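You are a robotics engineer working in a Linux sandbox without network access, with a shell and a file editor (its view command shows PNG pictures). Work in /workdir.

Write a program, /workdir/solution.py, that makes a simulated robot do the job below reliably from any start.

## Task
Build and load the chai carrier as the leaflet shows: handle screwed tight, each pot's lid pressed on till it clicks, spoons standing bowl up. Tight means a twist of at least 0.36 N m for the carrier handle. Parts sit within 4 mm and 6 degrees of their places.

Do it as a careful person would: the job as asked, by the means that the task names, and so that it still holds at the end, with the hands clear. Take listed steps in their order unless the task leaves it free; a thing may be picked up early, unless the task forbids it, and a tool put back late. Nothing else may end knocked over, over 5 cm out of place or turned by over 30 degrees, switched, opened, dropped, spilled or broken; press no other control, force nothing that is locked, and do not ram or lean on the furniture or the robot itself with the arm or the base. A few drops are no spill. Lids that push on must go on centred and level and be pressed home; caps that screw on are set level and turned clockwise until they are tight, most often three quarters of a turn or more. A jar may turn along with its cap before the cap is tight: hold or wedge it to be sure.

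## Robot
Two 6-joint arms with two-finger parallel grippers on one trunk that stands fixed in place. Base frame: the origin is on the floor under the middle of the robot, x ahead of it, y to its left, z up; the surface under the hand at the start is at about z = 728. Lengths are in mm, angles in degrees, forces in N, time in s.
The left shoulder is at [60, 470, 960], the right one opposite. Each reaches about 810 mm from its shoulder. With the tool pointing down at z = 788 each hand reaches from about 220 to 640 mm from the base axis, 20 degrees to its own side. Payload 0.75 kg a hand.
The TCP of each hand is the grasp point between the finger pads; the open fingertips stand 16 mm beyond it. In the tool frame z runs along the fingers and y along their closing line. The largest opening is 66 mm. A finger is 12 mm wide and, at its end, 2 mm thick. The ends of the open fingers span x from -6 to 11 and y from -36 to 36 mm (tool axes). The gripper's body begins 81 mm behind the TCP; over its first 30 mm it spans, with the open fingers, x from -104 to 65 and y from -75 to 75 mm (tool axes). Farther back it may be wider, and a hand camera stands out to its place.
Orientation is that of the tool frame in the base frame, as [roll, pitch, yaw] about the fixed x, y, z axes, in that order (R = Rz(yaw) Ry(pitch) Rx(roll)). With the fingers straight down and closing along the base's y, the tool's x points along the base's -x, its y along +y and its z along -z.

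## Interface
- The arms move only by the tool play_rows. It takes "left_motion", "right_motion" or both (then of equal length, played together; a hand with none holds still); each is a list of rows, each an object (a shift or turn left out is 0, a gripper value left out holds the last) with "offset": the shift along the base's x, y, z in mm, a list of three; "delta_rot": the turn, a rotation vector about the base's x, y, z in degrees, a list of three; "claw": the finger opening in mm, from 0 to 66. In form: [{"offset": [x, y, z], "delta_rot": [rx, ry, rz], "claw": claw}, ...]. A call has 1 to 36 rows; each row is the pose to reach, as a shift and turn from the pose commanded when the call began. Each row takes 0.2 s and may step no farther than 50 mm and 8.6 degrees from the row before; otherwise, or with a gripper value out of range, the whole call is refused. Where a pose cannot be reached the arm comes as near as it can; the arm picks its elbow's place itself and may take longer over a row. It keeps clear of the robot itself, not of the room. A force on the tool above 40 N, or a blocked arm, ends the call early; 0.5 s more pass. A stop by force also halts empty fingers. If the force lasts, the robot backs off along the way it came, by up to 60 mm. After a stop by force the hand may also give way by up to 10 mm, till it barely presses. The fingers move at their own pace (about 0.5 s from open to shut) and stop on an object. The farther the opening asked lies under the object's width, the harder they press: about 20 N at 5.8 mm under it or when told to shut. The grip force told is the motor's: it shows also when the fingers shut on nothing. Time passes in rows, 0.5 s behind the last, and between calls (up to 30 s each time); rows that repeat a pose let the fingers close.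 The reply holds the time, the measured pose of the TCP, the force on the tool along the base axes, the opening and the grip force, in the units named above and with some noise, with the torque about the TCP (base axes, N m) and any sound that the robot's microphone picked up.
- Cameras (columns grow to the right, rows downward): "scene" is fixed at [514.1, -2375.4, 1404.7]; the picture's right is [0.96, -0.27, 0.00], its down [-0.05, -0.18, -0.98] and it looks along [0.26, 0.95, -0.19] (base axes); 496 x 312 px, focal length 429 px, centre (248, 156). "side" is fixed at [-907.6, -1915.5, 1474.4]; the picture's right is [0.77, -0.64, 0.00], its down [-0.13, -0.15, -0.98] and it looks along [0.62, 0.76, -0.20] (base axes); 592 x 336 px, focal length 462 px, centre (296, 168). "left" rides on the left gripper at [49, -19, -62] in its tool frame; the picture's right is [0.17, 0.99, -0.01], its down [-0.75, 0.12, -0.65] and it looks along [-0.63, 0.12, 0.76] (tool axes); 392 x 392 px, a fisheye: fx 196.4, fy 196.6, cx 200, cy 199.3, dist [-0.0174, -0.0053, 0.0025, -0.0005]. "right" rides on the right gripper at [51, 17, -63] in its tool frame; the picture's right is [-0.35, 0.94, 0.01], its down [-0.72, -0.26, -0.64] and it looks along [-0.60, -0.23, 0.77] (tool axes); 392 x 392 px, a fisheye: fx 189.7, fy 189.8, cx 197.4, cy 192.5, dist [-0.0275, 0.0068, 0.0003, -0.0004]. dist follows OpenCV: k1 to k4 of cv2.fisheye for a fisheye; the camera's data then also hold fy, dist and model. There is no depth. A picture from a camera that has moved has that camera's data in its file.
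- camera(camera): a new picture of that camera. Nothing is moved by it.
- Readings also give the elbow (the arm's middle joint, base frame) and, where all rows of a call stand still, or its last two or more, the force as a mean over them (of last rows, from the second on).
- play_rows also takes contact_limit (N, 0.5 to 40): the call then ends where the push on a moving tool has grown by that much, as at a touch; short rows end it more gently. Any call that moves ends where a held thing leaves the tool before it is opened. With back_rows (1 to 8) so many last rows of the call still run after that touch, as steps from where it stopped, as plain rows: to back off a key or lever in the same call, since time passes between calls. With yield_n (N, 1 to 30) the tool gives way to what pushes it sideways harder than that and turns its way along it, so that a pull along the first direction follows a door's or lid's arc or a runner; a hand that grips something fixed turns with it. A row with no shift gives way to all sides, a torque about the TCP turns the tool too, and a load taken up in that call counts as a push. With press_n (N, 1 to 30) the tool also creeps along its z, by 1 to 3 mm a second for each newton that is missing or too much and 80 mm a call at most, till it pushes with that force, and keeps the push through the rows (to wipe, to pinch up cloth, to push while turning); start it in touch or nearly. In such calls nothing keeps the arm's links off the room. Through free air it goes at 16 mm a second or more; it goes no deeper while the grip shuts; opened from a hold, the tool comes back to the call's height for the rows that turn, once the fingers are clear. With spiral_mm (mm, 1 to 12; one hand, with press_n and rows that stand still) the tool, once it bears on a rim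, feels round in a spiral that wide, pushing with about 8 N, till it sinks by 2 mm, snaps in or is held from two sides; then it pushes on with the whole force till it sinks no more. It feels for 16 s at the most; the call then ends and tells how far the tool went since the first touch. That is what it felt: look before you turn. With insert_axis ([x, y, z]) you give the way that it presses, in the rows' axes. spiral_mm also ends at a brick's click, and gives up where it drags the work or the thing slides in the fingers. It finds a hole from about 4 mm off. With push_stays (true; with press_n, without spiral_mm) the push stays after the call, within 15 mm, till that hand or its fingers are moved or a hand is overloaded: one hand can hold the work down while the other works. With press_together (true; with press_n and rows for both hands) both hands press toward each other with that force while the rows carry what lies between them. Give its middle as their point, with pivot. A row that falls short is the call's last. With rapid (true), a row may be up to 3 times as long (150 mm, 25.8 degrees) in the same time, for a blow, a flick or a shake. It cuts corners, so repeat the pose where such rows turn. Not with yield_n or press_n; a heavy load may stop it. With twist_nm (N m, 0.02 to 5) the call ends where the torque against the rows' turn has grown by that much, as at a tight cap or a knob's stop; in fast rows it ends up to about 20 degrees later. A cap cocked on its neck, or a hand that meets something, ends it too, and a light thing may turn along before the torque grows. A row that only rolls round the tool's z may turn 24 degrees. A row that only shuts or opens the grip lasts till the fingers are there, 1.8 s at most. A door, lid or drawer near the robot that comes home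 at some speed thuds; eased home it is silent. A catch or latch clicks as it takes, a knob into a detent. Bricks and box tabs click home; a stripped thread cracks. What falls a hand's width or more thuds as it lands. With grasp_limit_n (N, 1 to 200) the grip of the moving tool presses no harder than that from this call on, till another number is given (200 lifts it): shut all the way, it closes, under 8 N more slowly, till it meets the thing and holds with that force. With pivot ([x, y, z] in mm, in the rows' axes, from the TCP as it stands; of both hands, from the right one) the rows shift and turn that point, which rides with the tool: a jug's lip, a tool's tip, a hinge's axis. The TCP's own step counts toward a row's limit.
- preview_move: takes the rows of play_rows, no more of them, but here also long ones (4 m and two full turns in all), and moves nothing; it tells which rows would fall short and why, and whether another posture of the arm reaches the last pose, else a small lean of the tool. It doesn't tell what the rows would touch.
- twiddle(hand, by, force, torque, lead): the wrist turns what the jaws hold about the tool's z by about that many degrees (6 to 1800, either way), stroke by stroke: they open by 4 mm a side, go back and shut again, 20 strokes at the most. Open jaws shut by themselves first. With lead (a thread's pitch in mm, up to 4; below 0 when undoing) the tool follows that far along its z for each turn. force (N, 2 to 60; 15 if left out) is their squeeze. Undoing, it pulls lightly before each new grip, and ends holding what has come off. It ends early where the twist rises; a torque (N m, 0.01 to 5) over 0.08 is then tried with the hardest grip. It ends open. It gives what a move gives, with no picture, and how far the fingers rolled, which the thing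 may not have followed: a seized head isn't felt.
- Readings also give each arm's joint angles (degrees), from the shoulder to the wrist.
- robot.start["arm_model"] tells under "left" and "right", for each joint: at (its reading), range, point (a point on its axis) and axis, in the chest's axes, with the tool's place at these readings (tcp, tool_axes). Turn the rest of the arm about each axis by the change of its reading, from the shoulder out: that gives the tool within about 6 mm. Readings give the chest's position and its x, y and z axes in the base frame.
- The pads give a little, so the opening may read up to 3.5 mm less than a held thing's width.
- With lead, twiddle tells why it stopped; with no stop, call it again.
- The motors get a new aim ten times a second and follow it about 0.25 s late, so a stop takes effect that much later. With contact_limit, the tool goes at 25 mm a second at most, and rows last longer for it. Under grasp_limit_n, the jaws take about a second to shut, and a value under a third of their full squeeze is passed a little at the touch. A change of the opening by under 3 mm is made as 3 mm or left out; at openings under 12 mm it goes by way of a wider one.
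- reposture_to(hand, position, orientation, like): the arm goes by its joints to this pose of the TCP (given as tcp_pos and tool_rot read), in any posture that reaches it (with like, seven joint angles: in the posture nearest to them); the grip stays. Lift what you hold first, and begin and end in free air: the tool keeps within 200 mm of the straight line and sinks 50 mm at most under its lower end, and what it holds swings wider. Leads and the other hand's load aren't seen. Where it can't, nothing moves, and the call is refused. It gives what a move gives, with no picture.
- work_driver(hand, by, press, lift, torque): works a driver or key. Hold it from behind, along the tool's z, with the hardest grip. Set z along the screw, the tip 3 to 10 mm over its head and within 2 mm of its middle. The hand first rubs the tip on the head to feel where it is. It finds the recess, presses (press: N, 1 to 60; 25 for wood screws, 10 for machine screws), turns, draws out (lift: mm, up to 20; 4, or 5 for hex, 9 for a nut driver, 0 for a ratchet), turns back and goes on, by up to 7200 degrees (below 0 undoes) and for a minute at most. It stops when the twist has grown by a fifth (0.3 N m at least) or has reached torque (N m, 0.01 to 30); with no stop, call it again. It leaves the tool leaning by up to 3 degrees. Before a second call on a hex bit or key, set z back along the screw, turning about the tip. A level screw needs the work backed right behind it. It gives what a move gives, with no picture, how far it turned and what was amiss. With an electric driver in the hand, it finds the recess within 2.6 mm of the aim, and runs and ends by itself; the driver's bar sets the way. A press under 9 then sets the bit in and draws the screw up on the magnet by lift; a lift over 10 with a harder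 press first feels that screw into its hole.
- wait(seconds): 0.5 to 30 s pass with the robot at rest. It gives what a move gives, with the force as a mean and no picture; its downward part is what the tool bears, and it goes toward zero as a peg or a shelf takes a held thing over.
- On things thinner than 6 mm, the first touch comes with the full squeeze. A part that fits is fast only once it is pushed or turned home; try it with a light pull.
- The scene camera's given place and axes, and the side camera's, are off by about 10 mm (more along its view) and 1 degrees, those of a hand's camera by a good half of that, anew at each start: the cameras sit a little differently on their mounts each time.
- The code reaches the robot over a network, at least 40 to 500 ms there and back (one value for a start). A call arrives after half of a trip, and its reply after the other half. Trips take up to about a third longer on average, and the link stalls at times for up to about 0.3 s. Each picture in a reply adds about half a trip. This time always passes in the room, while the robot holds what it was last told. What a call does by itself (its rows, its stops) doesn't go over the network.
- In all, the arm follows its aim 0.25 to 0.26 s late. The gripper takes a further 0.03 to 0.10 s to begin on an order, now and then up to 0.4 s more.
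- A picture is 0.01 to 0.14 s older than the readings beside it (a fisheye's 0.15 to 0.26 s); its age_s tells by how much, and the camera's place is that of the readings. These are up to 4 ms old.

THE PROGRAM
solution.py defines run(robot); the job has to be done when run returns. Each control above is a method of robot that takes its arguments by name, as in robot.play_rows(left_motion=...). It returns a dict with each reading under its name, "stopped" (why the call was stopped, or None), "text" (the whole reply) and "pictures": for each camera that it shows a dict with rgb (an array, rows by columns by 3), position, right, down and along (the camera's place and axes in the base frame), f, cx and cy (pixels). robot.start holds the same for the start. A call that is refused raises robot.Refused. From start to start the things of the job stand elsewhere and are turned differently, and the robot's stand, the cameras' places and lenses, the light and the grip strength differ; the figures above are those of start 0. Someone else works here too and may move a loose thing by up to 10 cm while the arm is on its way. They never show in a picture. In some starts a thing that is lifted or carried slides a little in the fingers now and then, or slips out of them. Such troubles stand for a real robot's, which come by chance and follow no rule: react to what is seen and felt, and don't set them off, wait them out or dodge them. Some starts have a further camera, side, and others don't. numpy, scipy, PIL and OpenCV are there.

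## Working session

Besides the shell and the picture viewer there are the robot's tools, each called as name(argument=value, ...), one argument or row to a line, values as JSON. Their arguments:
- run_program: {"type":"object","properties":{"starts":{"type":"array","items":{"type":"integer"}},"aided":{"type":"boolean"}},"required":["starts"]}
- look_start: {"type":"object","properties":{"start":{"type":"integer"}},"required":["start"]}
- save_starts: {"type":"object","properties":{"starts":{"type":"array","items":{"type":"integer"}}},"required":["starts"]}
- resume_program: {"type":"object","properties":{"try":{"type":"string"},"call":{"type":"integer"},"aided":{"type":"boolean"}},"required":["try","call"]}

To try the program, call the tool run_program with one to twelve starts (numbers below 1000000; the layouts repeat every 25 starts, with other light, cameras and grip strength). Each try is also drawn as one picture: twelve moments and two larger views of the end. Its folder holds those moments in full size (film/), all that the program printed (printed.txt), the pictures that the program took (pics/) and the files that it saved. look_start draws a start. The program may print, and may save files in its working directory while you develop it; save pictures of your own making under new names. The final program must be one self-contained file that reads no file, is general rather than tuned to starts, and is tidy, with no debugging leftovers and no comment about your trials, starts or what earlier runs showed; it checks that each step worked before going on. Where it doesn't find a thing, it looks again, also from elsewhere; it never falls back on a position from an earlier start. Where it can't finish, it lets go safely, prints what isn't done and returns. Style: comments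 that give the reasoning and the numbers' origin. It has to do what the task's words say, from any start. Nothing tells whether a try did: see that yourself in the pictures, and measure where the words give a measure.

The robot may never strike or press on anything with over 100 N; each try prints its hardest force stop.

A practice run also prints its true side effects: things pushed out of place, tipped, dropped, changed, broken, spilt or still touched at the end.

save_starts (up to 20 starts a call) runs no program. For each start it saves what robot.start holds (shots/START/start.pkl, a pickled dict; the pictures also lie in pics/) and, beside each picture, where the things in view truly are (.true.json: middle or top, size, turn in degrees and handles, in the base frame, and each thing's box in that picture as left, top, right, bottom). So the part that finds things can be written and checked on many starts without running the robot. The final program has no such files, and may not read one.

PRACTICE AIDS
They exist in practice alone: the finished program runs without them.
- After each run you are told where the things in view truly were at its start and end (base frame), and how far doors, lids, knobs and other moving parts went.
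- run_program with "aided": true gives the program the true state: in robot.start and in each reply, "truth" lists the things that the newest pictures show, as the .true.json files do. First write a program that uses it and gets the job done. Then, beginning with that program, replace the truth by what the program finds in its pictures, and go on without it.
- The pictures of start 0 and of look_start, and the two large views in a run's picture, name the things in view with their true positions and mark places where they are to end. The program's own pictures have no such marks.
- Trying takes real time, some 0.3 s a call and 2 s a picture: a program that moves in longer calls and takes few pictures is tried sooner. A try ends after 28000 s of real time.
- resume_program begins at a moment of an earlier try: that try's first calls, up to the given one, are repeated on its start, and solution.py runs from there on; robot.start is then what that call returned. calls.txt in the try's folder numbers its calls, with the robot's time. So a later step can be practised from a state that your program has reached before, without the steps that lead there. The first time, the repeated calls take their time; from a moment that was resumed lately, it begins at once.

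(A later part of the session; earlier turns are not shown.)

```bash
cd /workdir; cat src/60_plan.py
```

```text
# --------------------------------------------------------------------------------------
# Choosing how to hold a thing, so that one grip serves both to take and to place it.
# --------------------------------------------------------------------------------------
class Grips:
    """Tool poses in a thing's axes, each with its cost, the width between the pads, and
    the opening to come with. `ends` are the same grips at the time of placing."""

    def __init__(self, *families):
        self.families, rows = families, []
        for point, azimuths, tilts, short, width, opening, cost, *rolled in families:
            azimuth, tilt, roll = combos(azimuths, tilts, (0, 180))
            # The pads' middle line lies 2.5 mm off the TCP.
            poses = aimed(point, azimuth, tilt, roll + sum(rolled)) @ shift([-2.5, 0, -short])
            rows.append((poses, cost + (tilt / 50)**2, 0 * tilt + width, 0 * tilt + opening))
        self.poses, self.costs, self.widths, self.openings = map(np.concatenate, zip(*rows))
        self.ends = self


TILTS, FINE_TILTS = np.arange(0, 71, 7), np.arange(0, 43, 2)
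GRIPS = {  # where the fingers aim, azimuths, tilts, how far short the TCP stays, width, opening, cost
    "glass": Grips((72 * Z, [0], TILTS, 0, 54, 66, 0), (76 * Z, [0, 5], TILTS[7:], 10, 54, 66, 1.5)),
    "pot": Grips((60 * Z, [0], TILTS, 2, 49.5, 66, 0)),
    "lid": Grips((24.5 * Z, [0], TILTS, 6.5, 16, 34, 0)),
    "sleeve": Grips((26 * Z, [0], TILTS, 3, 22, 40, 0.15), (28 * Z, [0], (37, 39, 41), 7, 22, 40, 0)),
    # A spoon is held by its stem: its rounded bowl would swivel between the pads. Steep
    # fingers have to pass the bowl's flat faces; slanting ones reach under it from any side.
    "spoon": Grips((77 * Z, [0], np.arange(0, 71, 2.5), 10, 6, 22, 0),
                   (67 * Z, np.arange(15, 180, 15), TILTS[6:], 10, 6, 22, 0.3),
                   (67 * Z, [90], np.arange(42, 127, 7), 14, 6, 22, 1)),
    # The handle by its stem where it balances, by its bar from above, or, as it lies, across its bar.
    "handle": Grips(*[(z * Z, [90], np.arange(35, 127, 7), 10, 8, 26, cost) for z, cost in ((62, 1), (74, 0.1), (82, 0), (88, 0.1))],
                    (70 * Z, [70, 110], np.arange(42, 127, 14), 11.5, 8, 20, 0.8),
                    (92 * Z, [60, 68, 112, 120], np.arange(56, 99, 7), 11.5, 8, 20, 1.2),
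                    (105 * Z, [90], np.arange(76, 127, 14), 10, 8, 26, 1),
                    (BAR_HEIGHT * Z, [0], TILTS[:4], 4, 18.5, 40, 0),
                    *[([x, 0, BAR_HEIGHT], np.arange(48, 133, 7), [76, 90], 9, 17, 31, 1, 90) for x in (24, -24)]),
    # The plate is held by a web between two holes near its middle; farther out it twists free.
    "plate": Grips(([50, 0, -1.5], [0, 180], FINE_TILTS, 6, 28, 50, 1.5),
                   ([0, 40, -1.5], [270], FINE_TILTS, 6, 48, 66, 0), ([0, 40, -1.5], [90], FINE_TILTS, 6, 48, 66, 1)),
    "rest": Grips(*[(at, [90, 270], np.arange(0, 50, 4), 9, 12, 26, abs(at[1]) / 100)
                    for at in box((89, -89), (45, 24, -24, -45), [10])]),
}
# A glass at the limit of the reach is taken with as much of the tips as gets past its middle.
TIP_GRIPS = Grips(*[(78 * Z, np.arange(0, 10, 2), np.arange(50, 75, 4), short, 54, 66, short) for short in range(10, 26, 2)])
# A part that has toppled may also be taken by its middle, to be turned round as it lies.
TOPPLED_GRIPS = {kind: Grips(*GRIPS[kind].families, (z * Z, [0], np.arange(63, 141, 7), short, width, opening, 0))
                 for kind, z, short, width, opening in (("glass", 48, 2, 50.5, 66), ("pot", 38, 2, 49.5, 66), ("sleeve", 17, 10, 22, 40))}
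# A spoon lies so low that only the fingers' lower corners get past its stem, by 2.3 mm.
TOPPLED_GRIPS["spoon"] = Grips(*[(z * Z, [90], (90 - slant, 90 + slant), 13.7 + slant / 10, 6, 20, slant / 30)
                                 for z in (60, 76) for slant in range(0, 36, 7)])
CAMERA_AT = [50, 0, -62]  # in the tool's axes, about the same for both hands
# A camera that looks straight along a pot cannot tell its lean.
GRIPS["pot"].costs += 1.5 * (norm(apply(GRIPS["pot"].poses, [CAMERA_AT])[:, 0, :2]) < 33)
# It does not see a spoon's tip that lies behind the fingers, whose ends are 28 degrees in from it.
_sight = unit(origin(inv(GRIPS["spoon"].poses)) - CAMERA_AT)
GRIPS["spoon"].costs += 5 * (_sight[:, 0] < -np.sin(np.radians(22)))
# In a grip of under 31 N the plate sags about the closing line, till the fingers jam in its
# holes at a tilt of about 44 degrees. The nearer the grip is to that tilt, the better.
FIRM_GRIP = 31
SAGGING_GRIPS, _sagged = [Grips(([50, 0, -1.5], [180], tilts, 5, 28, 50, 2), ([0, 40, -1.5], [270], tilts, 5, 48, 66, 0))
                          for tilts in (FINE_TILTS, 44 + 0 * FINE_TILTS)]
SAGGING_GRIPS.ends = _sagged
SAGGING_GRIPS.costs += (lean(SAGGING_GRIPS.poses) - lean(_sagged.poses)) / 20
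for _grips in (GRIPS["plate"], _sagged):  # a camera that skims the plate tells poorly how it hangs
    _grips.costs += (50 / np.maximum(apply(_grips.poses, [CAMERA_AT])[:, 0, 2], 20))**2
# Once it is on the base, the plate is only pulled or held still, so any web will do.
WEB_GRIPS = Grips(*[([x, 0, -1.5], [0, 180], TILTS[:8], 6, 28, 50, 0) for x in (50, 128, -50, -128)],
                  *[([0, y, -1.5], [90, 270], TILTS[:8], 6, 48, 66, 0) for y in (40, -40)],
                  *[(at, [0, 180], TILTS[:8], 6, 8.5, 30, 1.5) for at in box((50, 128, -50, -128), (70, -70), [-1.5])],
                  *[(at, [90, 270], TILTS[:8], 6, 8.5, 30, 2) for at in box((158, -158), (40, -40), [-1.5])])
# In the carrier, only a spoon's bowl stands out over the glasses. Edge on, it is narrower.
BOWL_GRIPS = Grips(*[(z * Z, azimuths, TILTS, short, 7, opening, cost) for z, short, cost in ((104, 9, 0), (109, 12, 2))
                     for azimuths, opening in ((np.r_[0:360:10], 34), (np.r_[-30:31:10, 150:211:10], 24))])
# The turns about its own z under which a thing is the same to take, and the same once placed.
ANY_TURN, HALF_TURN = turn(2, np.arange(0, 360, 10)), turn(2, np.array([0, 180]))
ROUND = ("glass", "pot", "lid", "sleeve")
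BACK = 48.0  # the hand comes and goes along its fingers from this far off
# How far a thing is lifted to come free, or lowered to go home: the depth of its seat and more.
STROKE = {"glass": 52, "pot": 52, "lid": 25, "sleeve": 66, "spoon": 48, "handle": 30, "plate": 36, "rest": 30}


def rate(room, arm, thing, grips, places, obstacles):
    """The cost of every grip (last axis) on a thing at each of several poses; infinite
    where the hand cannot get there, or cannot come and go freely."""
    stroke = STROKE[thing.kind] * (grips is not BOWL_GRIPS)
    reserve = min(room.reserve, 0) if arm.held is thing else room.reserve
    poses = places[:, None] @ grips.poses
    stops = np.array([poses, poses @ shift(-BACK / 2 * Z), poses @ shift(-BACK * Z),
                      *[shift(stroke * part * Z) @ poses for part in (1 / 3, 2 / 3, 1)]])
    q, far = backward(arm.shoulder, stops)
    # Room to the limits for later corrections, roughly in millimetres at the fingers.
    spare = np.minimum(q - arm.zeros - JOINT_LOW, JOINT_HIGH + arm.zeros - q) * [4, 4, 2, 0.6, 0.6, 0.6]
    spare = np.minimum(spare.min(-1), WRIST_REACH - far).min(0)
    body = hand_pieces(arm)
    ok = (spare > max(reserve, 0)) & (np.abs(q - q[0]).max((0, -1)) < 35) & (clearance(grips.poses, body, thing.shape.spheres) > reserve)
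    gap = np.full(ok.shape, reserve - 2.0)
    gap[ok] = clearance(stops[:, ok].reshape(-1, 4, 4), body, obstacles, room.table).reshape(len(stops), -1).min(0) - 4
    floor = room.table - 30 * (thing.kind == "rest")  # on its low bars, the tips are meant to come that near
    for opening in np.unique(grips.openings):
        some = (gap > reserve - 2) & (grips.openings == opening)
        closing = zip(finger_pieces(opening), finger_pieces(grips.widths[grips.openings == opening].min()))
        fingers = clearance(stops[:, some].reshape(-1, 4, 4), list(map(np.vstack, closing)), obstacles, floor)
        gap[some] = np.minimum(gap[some], fingers.reshape(len(stops), -1).min(0))
    cost = 1.5 * np.exp(-gap / 5) + np.exp(-np.abs(spare) / 8) + (q[0, ..., 3] / 110)**2 + (q[0, ..., 5] / 300)**2
    cost += 0.7 * np.exp(-np.abs(WRIST_REACH - far[0]) / 20)  # a stretched arm is less steady
    if thing.kind == "rest":  # it comes down some millimetres off, and has to be taken again from there
        around = clearance(places, thing.shape.pieces, obstacles)[:, None]
        cost += 4 * np.exp(-around / 8) + 3 * np.exp(-gap / 8)
    if thing.kind == "handle":  # the plate has to show under its foot, and the picture ends 59 degrees out
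        sight = unit(origin(inv(grips.poses @ arm.mount) @ shift(-25 * Z)))
        cost += np.clip((np.degrees(np.arccos(sight[:, 2])) - 59) / 8, 0, 1.5)
        socket = apply(inv(grips.poses), ring(9 * Z, 13, 12)[:, :3]).reshape(-1, 3)  # nor may the fingers hide that
        hidden = behind(map(faces_of, finger_pieces(9, FINGER_SEEN)), socket, origin(arm.mount), 0)
        cost += hidden.reshape(-1, 12).mean(1)**3
    for pose in room.failed:  # what has gone wrong once is tried another way
        cost += np.exp(-norm(origin(poses) - origin(pose)) / 60 - norm(norm(poses[..., :3, :3] - pose[:3, :3])) / 0.6)
    return np.where(gap > reserve - 2, cost, np.inf)


def free_spots(room, thing, obstacles, least_gap=10, way=0):
    """Poses in which a thing can be put down for a while, as usual (way 0) or on its side (1).
    Only the ground between the parts as first seen is known to be bare table."""
    if thing.stands_in_hole:  # it is just turned where it stands
        return thing.pose @ ANY_TURN[1:18:2]
    if thing.kind == "spoon" and not way:
        holes = room.one("block").pose @ shift(BLOCK_HOLES)
        return np.vstack([hole @ ANY_TURN[:18] for hole in holes
                          if not any(norm(origin(spoon.pose) - origin(hole)) < 10 for spoon in room.all("spoon"))])
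    pose, _, period = RESTS[thing.kind][-way]
    pose = shift(-apply(pose, thing.shape.middle) * [1, 1, 0]) @ pose
    axes = shift(room.centre) @ turn(2, bearing(axis_of(room.one("base").pose, 0)))
    x, y, yaw = combos(range(-400, 480, 16), range(-96, 330, 16), np.arange(0, period or 1, period / 12 or 1))
    poses = axes @ shift(np.c_[x, y, 0 * x]) @ turn(2, yaw) @ pose
    beyond = (apply(poses, thing.shape.corners)[..., :2] @ room.ground[:, :2].T).max(1) + room.ground[:, 2]
    gap = np.minimum(clearance(poses, thing.shape.pieces, obstacles), 20 - beyond.max(1))
    spacing = np.clip(np.sqrt(np.sum(gap > least_gap)), 8, 40) * (2 if period == 360 else 1)  # a few hundred at most
    found = []
    while gap.max() > least_gap:
        best = gap.argmax()
        found.append(poses[best])
        gap[(yaw == yaw[best]) & (np.hypot(x - x[best], y - y[best]) < spacing)] = 0
    if thing.kind == "sleeve" and not way:  # small enough to stand between the holes of the ring plate
        found += list(room.one("plate").pose @ shift(box([0], (29, -29), [0])))
    return np.reshape(found, (-1, 4, 4))


class Plan:
    """The cheapest way for one of the arms to take a thing to one of the targets. Where no
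    single grip serves well, it leads to a spot where another grip or arm can take over.
    `later` are the obstacles at the time of placing, if they differ from those now."""
    EXTRA_MOVE = 2.5

    def __init__(self, room, thing, targets, arms=None, later=None, relay=False, grips=None):
        arms, grips = arms or room.arms, grips or (TOPPLED_GRIPS if thing.toppled else GRIPS)[thing.kind]
        alike = ANY_TURN if thing.kind in ROUND else HALF_TURN
        if thing.seat is not None or thing.kind == "rest":  # these are not to be turned end for end unasked
            alike = alike[:1]
        now = room.obstacles([thing])

        def costs(places, grips=grips, obstacles=now):  # by place, then by arm and grip
            rates = [rate(room, arm, thing, grips, places.reshape(-1, 4, 4), obstacles) + grips.costs / 2 for arm in arms]
            return np.hstack(rates).reshape(*places.shape[:-2], -1)

        taking = costs(thing.pose @ alike)
        self.thing, self.arm, self.cost, self.final = thing, arms[0], np.inf, True
        self.can_take, self.by_tips = taking.min() < np.inf, grips is TIP_GRIPS
        if not (self.can_take and len(targets)):
            return
        placing = costs(targets, grips.ends, now if later is None else later)
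        self.cost = (taking.min(0) + placing.min(0)).min()
        if relay and self.cost > 2 * self.EXTRA_MOVE:
            spots = np.vstack([free_spots(room, thing, now, way=way) for way in range(1 + thing.toppled)])
            spots = spots[:, None] @ alike[::2 if thing.kind in ROUND else 1]
            if len(spots):
                passing = np.array([costs(spot) for spot in spots])
                best = passing.min(1)
                onward = (best + placing.min(0)).min(1) + self.EXTRA_MOVE
                onward = np.minimum(onward, ((best[:, None] + best).min(2) + onward).min(1) + self.EXTRA_MOVE)
                total = (best + taking.min(0)).min(1) + onward
                if total.min() < self.cost:
                    self.cost, self.final = total.min(), False
                    targets, placing = spots[total.argmin()], passing[total.argmin()]
        choice = (taking.min(0) + placing.min(0)).argmin()
        side, i = divmod(choice, len(grips.poses))
        turned = alike[taking[:, choice].argmin()]
        self.grip, self.target = turned @ grips.poses[i], targets[placing[:, choice].argmin()] @ inv(turned)
        self.end_grip = turned @ grips.ends.poses[i]
        self.arm, self.width, self.opening = arms[side], grips.widths[i], grips.openings[i]
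```

```bash
cd /workdir; cat src/80_job.py | head -420
```

```text
# --------------------------------------------------------------------------------------
# The job.
# --------------------------------------------------------------------------------------
CARRIER_BODY = box((-165, 165), (-77, 77), (0, PLATE_SEAT))


def sink_plate(room, arm, target):
    """Lower the plate over the stud and then the pins; tells whether it got there. Where it
    lands on them it is stirred, aimed 5 mm deeper, which makes some 2 N. A harder push tips it
    in the fingers while the hand sinks on, so only the camera can tell how far it has got."""
    plate = arm.held
    for height in (60, 36, 36, 36):
        room.travel(arm, arm.solve(shift(height * Z) @ target @ inv(arm.in_hand))[0])
        check_hold(room, arm)
        if height < 40 and lean(plate.pose) < 3:
            break
    hand = inv(level(plate.pose, origin(plate.pose)[2])) @ arm.pose  # a slight sag is left as it is
    arm.settle(shift(32 * Z) @ target @ hand, within=0.6)
    circles = [shift(radius * heading(np.arange(0, 361, 40))) for radius in (1, 1.6, 2.2, 3)]
    turns = [turn(2, angle * np.array([0.5, 1, 0, -0.5, -1])) for angle in (0.6, 1.2, 2)]
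    for top, stirs in ((STUD_TOP, circles), (PIN_TOP, turns)):
        landed = top + 3 - PLATE_SEAT  # the plate is 3 mm thick
        goal = shift((landed - 5) * Z) @ target
        for stir in (*stirs, None):
            arm.move(shift(-1.5 * Z) @ goal @ hand, step=2.5)
            check_hold(room, arm)
            note('SINK', landed, (origin(arm.pose) - origin(target @ hand)), untwist(inv(target) @ plate.pose), rel('ring plate'))  #DEV
            if (origin(plate.pose) - origin(target))[2] < landed - 2:
                break
            if stir is None or lean(plate.pose) > 10:
                arm.move(shift(36 * Z) @ target @ hand, step=5)
                return False
            arm.follow(arm.solve(goal @ stir @ hand)[0])
    arm.move(target @ hand, step=2.5)
    return True


def lift_plate(room, plan, sagging):
    """Lift the plate till its lowest edge is clear of the rest. One that is to sag is held
    lightly meanwhile, so that it does so now, with that edge on the rest, and not on the way."""
    arm, plate, squeeze = plan.arm, plan.thing, 20
    grasp(room, plan)
    for _ in range(12):
        tilt = 180 - lean(arm.in_hand) if sagging else np.inf  # each lift adds 12 degrees at most
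        if apply(plate.pose, plate.shape.corners)[:, 2].min() < room.table + PLATE_REST + 8:
            arm.move(shift(25 * Z) @ arm.pose, step=5, grasp_limit_n=squeeze if tilt < 27 else 20 if tilt < 34 else 200)
        elif tilt < 34 and squeeze > (6 if tilt < 20 else 8):
            squeeze = max(squeeze - 4, 6)
            arm.grip(0, grasp_limit_n=squeeze)
        else:
            break
        check_hold(room, arm)
    arm.grip(0, grasp_limit_n=200)


def fit_plate(room):
    """The held plate hides the base, so the empty hand goes there first to measure it. From
    then on the other hand's camera tells by how much the base has moved."""
    base, plate = room.one("base"), room.one("plate")
    seats = shift(PLATE_SEAT * Z) @ HALF_TURN
    sagging = min(arm.strength() for arm in room.arms) < FIRM_GRIP
    plan = Plan(room, plate, base.pose @ seats, grips=SAGGING_GRIPS if sagging else None)
    arm, views = plan.arm, []
    find_carrier(room, arm.partner)
    watched = base.pose
    get_ready(room, plan)
    for rise in (85, 35):
        room.travel(arm, room.raised(arm, arm.solve(plan.target @ plan.end_grip)[0], rise)[-1])
        views.append(arm.look())
    if not locate_carrier(room, views, STUD_TOP * Z):
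        raise Trouble("the base is not where it was")
    correction = base.pose @ inv(watched)
    note('correction', sagging, untwist(inv(watched) @ base.pose))  #DEV
    lift_plate(room, plan, sagging)
    aside = arm.q
    for aim in AIMS:
        room.travel(arm, aside)
        move_carrier(room, inv(correction) @ base.pose)
        find_carrier(room, arm.partner)
        room.park(arm.partner)
        note('watched', untwist(inv(watched) @ base.pose), tsay('base'))  #DEV
        move_carrier(room, correction @ (base.pose if apart(base.pose, watched) > 1.5 else watched))
        target = best_place(room, arm, base.pose @ seats)
        if sink_plate(room, arm, shift(aim) @ target):
            break
    else:
        raise Trouble("the plate does not go over the stud and the pins")
    release(arm)
    found = refit(Thing("plate", target), [arm.look()], slack=(6, 6, 6, 4, 4, 4), reaches=(10, 8, 6, 4, 3, 2))
    plate.pose, off = found.pose, untwist(inv(target) @ found.pose)
    note('INSPECT plate', found.merit, off, rel('ring plate'))  #DEV
    if found.merit < 1 or abs(off[2]) > 4.5 or norm(off[3:5]) > 2.5:  # on one pin it would lean by 3 degrees
        raise Trouble("the plate does not lie flat on the sleeve")
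    plate.seat = inv(base.pose) @ target
    move_carrier(room, level(plate.pose @ inv(plate.seat), origin(base.pose)[2]))


def straight_way(start, goal, step):
    return np.array([between(start, goal, part) for part in np.linspace(0, 1, int(apart(start, goal) / step) + 2)])


def tow_way(room, goal):
    """Poses by which the carrier slides to about the goal, keeping as far as it can from
    what stands beside its way. Found stage by stage on a lattice."""
    line = straight_way(room.one("base").pose, goal, 8)
    side, yaw = combos(np.arange(-60, 61, 4), np.arange(-22.5, 23, 1.5))
    poses = line[:, None] @ shift(np.outer(side, X)) @ turn(2, yaw)
    others = room.obstacles(room.carrier() + room.all("rest"))
    gaps = np.array([clearance(row, [CARRIER_BODY], others) for row in poses])
    costs = np.exp(-gaps / 4) + 0.01 * ((side / 30)**2 + (yaw / 10)**2)

    def excess(arm, points, reach):
        return np.maximum(norm((points - origin(arm.shoulder))[..., :2]) - reach, 0)

    # In the end, one hand has to stand upright over the stud, and one that reaches the spoons
    # has to get round behind the handle. The reaches follow from the arm's links.
    ends, spoons = poses[-1], room.one("block").middle
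    costs[-1] = 4 * costs[-1] + 0.1 * np.min([excess(arm, origin(ends), 555) for arm in room.arms], 0) + 0.02 * np.min(
        [excess(arm, spoons, 740) + excess(arm, origin(ends @ shift([-150 * arm.sign, 58, 0])), 530) for arm in room.arms], 0)
    steps = cdist(*[np.c_[side / 4, yaw / 1.5]] * 2)
    steps = np.where(steps < 1.5, 0.004 * steps, np.inf)
    total, came = np.where((side == 0) & (yaw == 0), 0, np.inf), []
    for cost in costs[1:]:
        came.append((total + steps).argmin(1))
        total = (total + steps).min(1) + cost
    way = [total.argmin()]
    for before in came[::-1]:
        way.insert(0, before[way[0]])
    note('tow gap', gaps[np.arange(len(way)), way].min())  #DEV
    return poses[np.arange(len(way)), way]


def slide_carrier(room, arm, way, hand):
    """Take the hand along with the carrier, keeping its pose in the carrier's axes."""
    q, ok = arm.solve(way @ hand)
    if not ok.all():
        raise Trouble("the carrier's way is out of reach")
    arm.follow(q[1:])
    arm.follow([2 * q[-1] - arm.q])  # the soft arm lags under the drag: go on by as much
    note('towed', untwist(inv(arm.true_pose(q[-1])) @ arm.pose), tsay('base'), tsay('handle'))  #DEV
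    arm.follow([arm.q])
    move_carrier(room, level(arm.pose @ inv(hand), room.table))


def rest_spots(room, stations, spots=None):
    """Where the plate's rest may go, on the given spots or anywhere free, and what will be in
    the way when it is taken from there: the carrier at the stations, with its handle and with
    the glasses, or with the pots too if the glasses are in by now."""
    rest, filled = room.one("rest"), BIG_HOLES[:6 if room.loose("glass") else 8]
    load = np.vstack([SHAPES["base"].spheres, SHAPES["plate"].spheres + [0, 0, PLATE_SEAT, 0],
                      rod(40 * Z, 150 * Z, 6, 10), spheres(ring(172 * Z, 32, 16)[:, :3], 10)]
                     + [rod(hole + 30 * Z, hole + 80 * Z, 33, 15) for hole in filled])
    later = np.vstack([room.obstacles(room.carrier() + [rest])]
                      + [spheres(apply(pose, load[:, :3]), load[:, 3]) for pose in stations])
    if spots is None:
        spots = (free_spots(room, rest, later, 4)[:, None] @ HALF_TURN).reshape(-1, 4, 4)
    return spots, later


def move_rest(room, stations, spots=None, limit=None):
    """Put the rest elsewhere; with a limit, only if that can be done at a lower cost."""
    spots, later = rest_spots(room, stations, spots)
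    plan = Plan(room, room.one("rest"), spots, later=later)
    if limit is None or plan.cost < limit:
        pick(room, plan)
        put_down(room, plan.arm, plan.target)


def lay_rest_aside(room, arm, fallback):
    spots, later = rest_spots(room, [room.one("base").pose])
    put_down(room, arm, best_place(room, arm, np.vstack([spots, [fallback]]), later))


def rake_plan(room, glass, pull):
    """A plan that sets the rest down round a glass, 12 mm clear of its rim, with room to be pulled."""
    rest, arm = room.one("rest"), room.nearest_arm(glass.middle)
    way, side, end = combos(np.arange(-60, 61, 10), (46, -46), (0, 180))
    axes = shift([*glass.middle[:2], room.table]) @ turn(2, arm.outward(glass.middle) + way)
    stages = [axes @ shift(step - 42 * X - np.outer(side, Y)) @ turn(2, end) for step in (0 * Z, 100 * Z, -pull / 2 * X, -pull * X)]
    gaps = np.min([clearance(stage, rest.shape.pieces, room.obstacles([rest, glass])) for stage in stages], 0)
    return Plan(room, rest, stages[0][gaps > 5], relay=True)


def rake_in(room, glass):
    """Draw in a glass that is beyond the fingers' reach, with an end bar of the plate's rest set
    down behind its foot: pulled so low down, it slides and does not tip. Tells whether it could."""
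    if apart(glass.pose, room.nearest_arm(glass.middle).shoulder) < 720:  # then it is hemmed in, not too far
        return False
    for pull in (90, 70, 50):
        plan = rake_plan(room, glass, pull)
        if plan.cost < np.inf:
            break
    else:
        return False
    arm, before = plan.arm, glass.middle
    inward = -np.sign(apply(inv(plan.target), glass.middle)[0]) * axis_of(plan.target, 0)
    pick(room, plan)
    if not plan.final:  # the rest first has to lie otherwise
        put_down(room, arm, plan.target)
        return True
    goal = plan.target @ inv(arm.in_hand)
    room.travel(arm, arm.solve(shift(100 * Z) @ goal)[0])
    room.in_work = glass
    look_closely(room, arm, glass)
    goal = shift((glass.middle - before) * [1, 1, 0]) @ goal
    arm.settle(shift(95 * Z) @ goal, within=1.5)
    if lower(arm, goal, 0) > 10:
        raise Trouble("the rest does not get down behind the glass")
    for step in (pull * inward, (pull - 18) * inward, (pull - 18) * inward + 100 * Z):
        arm.move(shift(step + 2 * Z) @ goal, step=6)
        note('RAKE', origin(arm.pose) - origin(goal) - step, tsay('glass')[-1:], *feel(arm))  #DEV
    glass.pose = shift((pull - 18) * inward) @ glass.pose  # the bar met its foot after 18 mm
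    lay_rest_aside(room, arm, arm.taken_from)
    return True


def rests_in_way(room, way):
    return [rest for rest in room.all("rest") if clearance(way, [CARRIER_BODY], rest.spheres()).min() < 0]


def tow_plan(room, arm, way):
    plate = room.one("plate")
    others = room.obstacles(room.carrier() + rests_in_way(room, way))
    return Plan(room, plate, way[-1:] @ plate.seat, [arm], others, grips=WEB_GRIPS)


def tow(room, arm, way):
    """Pull the carrier along by its plate. Should the fingers lose it, they take it anew,
    since half way the carrier leaves no spot for the rest in the other hand."""
    base, goal = room.one("base"), way[-1]
    for _ in range(3):
        try:
            grasp(room, tow_plan(room, arm, way))
            slide_carrier(room, arm, way, inv(way[0]) @ arm.pose)
        except Trouble as trouble:
            print(f"While pulling the carrier: {trouble}.")
            room.failed.append(arm.pose)
        release(arm, 20)
        if not locate_carrier(room, [arm.look()]):
            find_carrier(room, arm)
        if apart(base.pose, goal) < 25:
            return room.park(arm)
        way = tow_way(room, goal)
    raise Trouble("the carrier does not come along")


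def bring_near(room):
    """The base stands too far off for an upright hand, so it takes the place of the rest: one
    hand holds the rest up while the other pulls the carrier by its plate."""
    base = room.one("base")
    if "rest" not in room.homes:
        room.wanted["rest"] = 1
        take_stock(room, [view for arm in room.arms for view in room.look_at(arm, room.centre)], patch(room.centre, 200))
        room.homes["rest"] = level(room.one("rest").pose, room.table)
    if len(room.arms) == 1:  # then it stands right before that arm
        return
    near, far = room.homes["rest"], room.homes["base"]
    # Nearer than x = 358, a hand would not fit between the carrier and the robot's deck. Beyond
    # 405 an upright hand is stretched; there the table goes on for 120 mm before the rest's middle.
    onward = max(np.clip(origin(near)[0], 358, 405) - origin(near)[0], -30)
    goal = between(near, far, onward / (origin(far) - origin(near))[0])
    rest, way = room.one("rest"), tow_way(room, goal)
    if apart(way[0], way[-1]) < 25:
        return
    pulls = {arm: tow_plan(room, arm, way).cost for arm in room.arms}
    spots, later = rest_spots(room, way[-1:])
    lift = min((Plan(room, rest, spots, [arm], later) for arm in room.arms), key=lambda plan: plan.cost + pulls[plan.arm.partner])
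    cost = lift.cost + pulls[lift.arm.partner]
    if cost > 7 and rests_in_way(room, way):  # one of the hands is hard put to it: is there room beside the way?
        move_rest(room, way[::-4], limit=cost - min(pulls.values()))
    if not rests_in_way(room, way):
        return tow(room, min(pulls, key=pulls.get), way)
    pick(room, lift)
    room.park(lift.arm)
    tow(room, lift.arm.partner, way)
    lay_rest_aside(room, lift.arm, lift.target)


def pushing_hands(plate, best):
    """Poses of the shut fingers in touch with the plate's near edge: at the best spot along
    it, or else at those where the load leaves most room."""
    hands = Grips(*[([x, -84, -11], np.arange(20, 161, 10), TILTS[1:9], 16, 0, 0, abs(x - best) / 15)
                    for x in (best, 0, -85, 85)])
    for _ in range(4):
        gaps = clearance(hands.poses, finger_pieces(0), rod([-120, -74, -2], [120, -74, -2], 0, 2))
        hands.poses = shift(np.outer(gaps, Y)) @ hands.poses
    hands.poses = inv(plate.seat) @ shift(PLATE_SEAT * Z) @ hands.poses  # the plate may lie either way round
    return hands


def push_toward(room, home):
    """Push the carrier on by 50 mm at most, along a line through its middle. A line that passes
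    beside the middle steers it, as if its friction acted 130 mm out."""
    base, plate = room.one("base"), room.one("plate")
    x, y, _, _, _, yaw = untwist(inv(base.pose) @ home)
    slant = np.clip(x / max(y, 25), -0.35, 0.35)  # more, and the fingers would slide along the edge
    way = base.pose @ shift(np.outer(np.linspace(-12, np.clip(y - 12, 25, 50), 9), [slant, 1, 0]))
    hands = pushing_hands(plate, -74 * slant + np.clip(130**2 * np.radians(yaw) / max(y, 80), -70, 70))
    plan = Plan(room, plate, way[-1:] @ plate.seat, later=room.obstacles(room.carrier()), grips=hands)
    if plan.cost == np.inf:
        raise Trouble("no hand can get at the carrier's edge")
    note('PUSH', plan.arm.side, plan.cost, x, y, yaw, 180 - lean(plan.grip), bearing(axis_of(plan.grip)), origin(plan.grip))  #DEV
    arm, hand = plan.arm, plate.seat @ plan.grip
    room.park(arm.partner)
    arm.grip(0)
    room.travel(arm, arm.solve(shift(30 * Z) @ way[0] @ hand)[0])
    arm.settle(way[0] @ hand, within=2.5, tries=2)
    slide_carrier(room, arm, way, hand)
    arm.move(base.pose @ shift([0, -25, 25]) @ hand, step=10)
    find_carrier(room)


def clear_way(room, limit=None):
    """Take the rest out of the carrier's way home. This is tried as soon as the glasses have
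    left room for it, since pots are handed from arm to arm on that ground."""
    base = room.one("base")
    way = straight_way(base.pose, room.homes["base"], 40)
    if rests_in_way(room, way):
        move_rest(room, [*(way @ shift(12 * X)), *(way @ shift(-12 * X)), base.pose @ shift(-50 * Y)], limit=limit)


def put_back(room):
    """Push the carrier home, since a grip on the handle might work it loose; then bring the
    rest home. The task allows 50 mm, of which half is left for errors."""
    base, rest, homes = room.one("base"), room.one("rest"), room.homes
    for _ in range(10):
        _, y, _, _, _, yaw = untwist(inv(base.pose) @ homes["base"])
        if y < (23 if abs(yaw) < 15 else -5):  # one that is askew may go a little beyond
            break
        clear_way(room)
        push_toward(room, homes["base"])
    if apart(base.pose, homes["base"]) > 40:
        raise Trouble("the carrier has not got back to its place")
    if apart(rest.pose, homes["rest"]) > 30 or abs(wrap(untwist(inv(rest.pose) @ homes["rest"])[5], 180)) > 20:
        spots = homes["rest"] @ shift(box((0, -15, 15), (0, -15, 15), [0]))
        gaps = clearance(spots, rest.shape.pieces, room.obstacles([rest]))
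        spots = spots[:1] if gaps[0] > 20 else spots[gaps >= min(gaps.max(), 6)]
        if room.reserve < 0:  # no hand could bring it back as it lay; its two ends are alike
            spots = np.vstack([spots, spots @ HALF_TURN[1]])
        move_rest(room, [base.pose], spots)


def bowl_offset(room, spoon):
    """How far the bowl of a spoon in the carrier stands off the upright through its hole. It is
    seen from three sides, and each camera's place is taken from the plate in its picture."""
    base, views = room.one("base"), look_round(room, spoon.middle)
    cameras = {view: inv(base.pose) @ view.pose for view in views if locate_carrier(room, [view], apply(spoon.seat, 35 * Z))}
    for view, pose in cameras.items():
        view.pose = base.pose @ pose
    foot = apply(base.pose, origin(spoon.seat))
    found = max((refit(Thing("spoon", shift(foot) @ twist(np.r_[0, 0, 0, tilt]) @ turn(2, yaw)), list(cameras),
                       room.resting(spoon), (1, 1, 0.5, 2, 2, 20), foot, (4, 3, 2, 2))
                 for tilt in (0 * Z, *(4 * heading(np.arange(0, 360, 60)))) for yaw in range(0, 180, 45)),
                key=lambda found: found.merit)
    note('BOWL', len(views), len(cameras), found.merit, ((apply(found.pose, BOWL_MIDDLE) - foot) @ base.pose[:3, :3])[:2], rel('spoon', origin(spoon.seat)))  #DEV
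    record('bowl', [(v.index, v.pose) for v in cameras], found.pose, base.pose, origin(spoon.seat))  #DEV
    if found.merit < 0.85:  # the glasses veil it, and it is known to stand there
        raise Trouble("the spoon's bowl is not seen")
    spoon.seat = inv(base.pose) @ shift(foot) @ turn(2, bearing(axis_of(found.pose, 0)))
    return (apply(found.pose, BOWL_MIDDLE) - foot) * [1, 1, 0]


def lead_bowl(room, spoon, off):
    """Lead a spoon's bowl a little past the upright, to where its tip is, in a pinch so light
    that it swivels and does not drag the carrier. Tells whether a hand could get at it."""
    base, stroke = room.one("base"), -off - 2.5 * unit(off)
    spoon.pose, room.reserve = shift(off) @ base.pose @ spoon.seat, 1
    plan = Plan(room, spoon, shift([stroke]) @ spoon.pose, later=room.obstacles([spoon]), grips=BOWL_GRIPS)
    if plan.cost == np.inf:
        return False
    note('PLAN', plan.arm.side, plan.cost, 180 - lean(spoon.pose @ plan.grip), plan.opening, origin(plan.grip)[2])  #DEV
    get_ready(room, plan)
    arm, hand = plan.arm, inv(base.pose) @ spoon.pose @ plan.grip
    room.travel(arm, arm.solve(base.pose @ hand @ shift(-BACK * Z))[0])
    views = [arm.look()]
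    if not locate_carrier(room, views, apply(spoon.seat, 35 * Z)):  # from low down, the glasses hide the plate
        found = [refit(glass, views, room.resting()) for glass in room.all("glass")]
        if sum(now.merit > 1.2 and norm(now.middle - glass.middle) < 7 for now, glass in zip(found, room.all("glass"))) < 2:
            raise Trouble("the carrier is not where it was")
    reach_for(arm, spoon, base.pose @ hand)
    arm.grip(0, grasp_limit_n=3)
    note('pinched', arm.width, rel('spoon', origin(spoon.seat)))  #DEV
    arm.settle(shift(stroke) @ base.pose @ hand, within=1, tries=3)
    note('moved', origin(arm.pose) - origin(base.pose @ hand) - stroke, rel('spoon', origin(spoon.seat)))  #DEV
    release(arm, plan.opening - arm.width)
    return True


def right_spoons(room):
    """A spoon leans by up to 6 degrees where its tip has gone to the other side of the socket.
    With its bowl over 5.5 mm aside, its middle may be beyond the task's 4 mm."""
    for spoon in [spoon for _, spot in SPOONS for spoon in seated_at(room, "spoon", spot)]:
        off, tries = bowl_offset(room, spoon), 0
        while norm(off) > 5.5 and tries < 6 and lead_bowl(room, spoon, off):
            off, tries = bowl_offset(room, spoon), tries + 1
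        if norm(off) > 5.5:
            print(f"A spoon leans in its hole, with its bowl {norm(off):.0f} mm aside.")


# The task asks for 0.36 N m. The wrist's own friction reads as 0.1 more, and a margin is added.
TIGHT = 0.62
PITCH = 1.25  # an M8 thread


def turn_bar(arm, push):
    """One stroke clockwise, a call at a time since a thread comes tight within a few degrees.
    Gives the twist at its end."""
    arm.follow([arm.q], effort=pushing(arm, -push * Z))
    twist_felt = 0.0
    while twist_felt < TIGHT and arm.q[5] < 156:
        arm.play([arm.command @ turn(2, min(16 if twist_felt < 0.2 else 2.5, 160 - arm.q[5]))])
        twist_felt = arm.reply[arm.side + "_torque"][2]
        if twist_felt > .17: note('twist', arm.q[5], *feel(arm), tsay('handle'), tsay('base'))  #DEV
    arm.follow([arm.q - 0.5 * np.eye(6)[5]])
    return twist_felt


def on_bar(arm, handle):
    """The upright grip on the handle's bar that leaves the wrist most room to turn it."""
    grips = [frame(apply(handle.pose, (BAR_HEIGHT + 3) * Z), -Z, way * axis_of(handle.pose, 0)) for way in (1, -1)]
```

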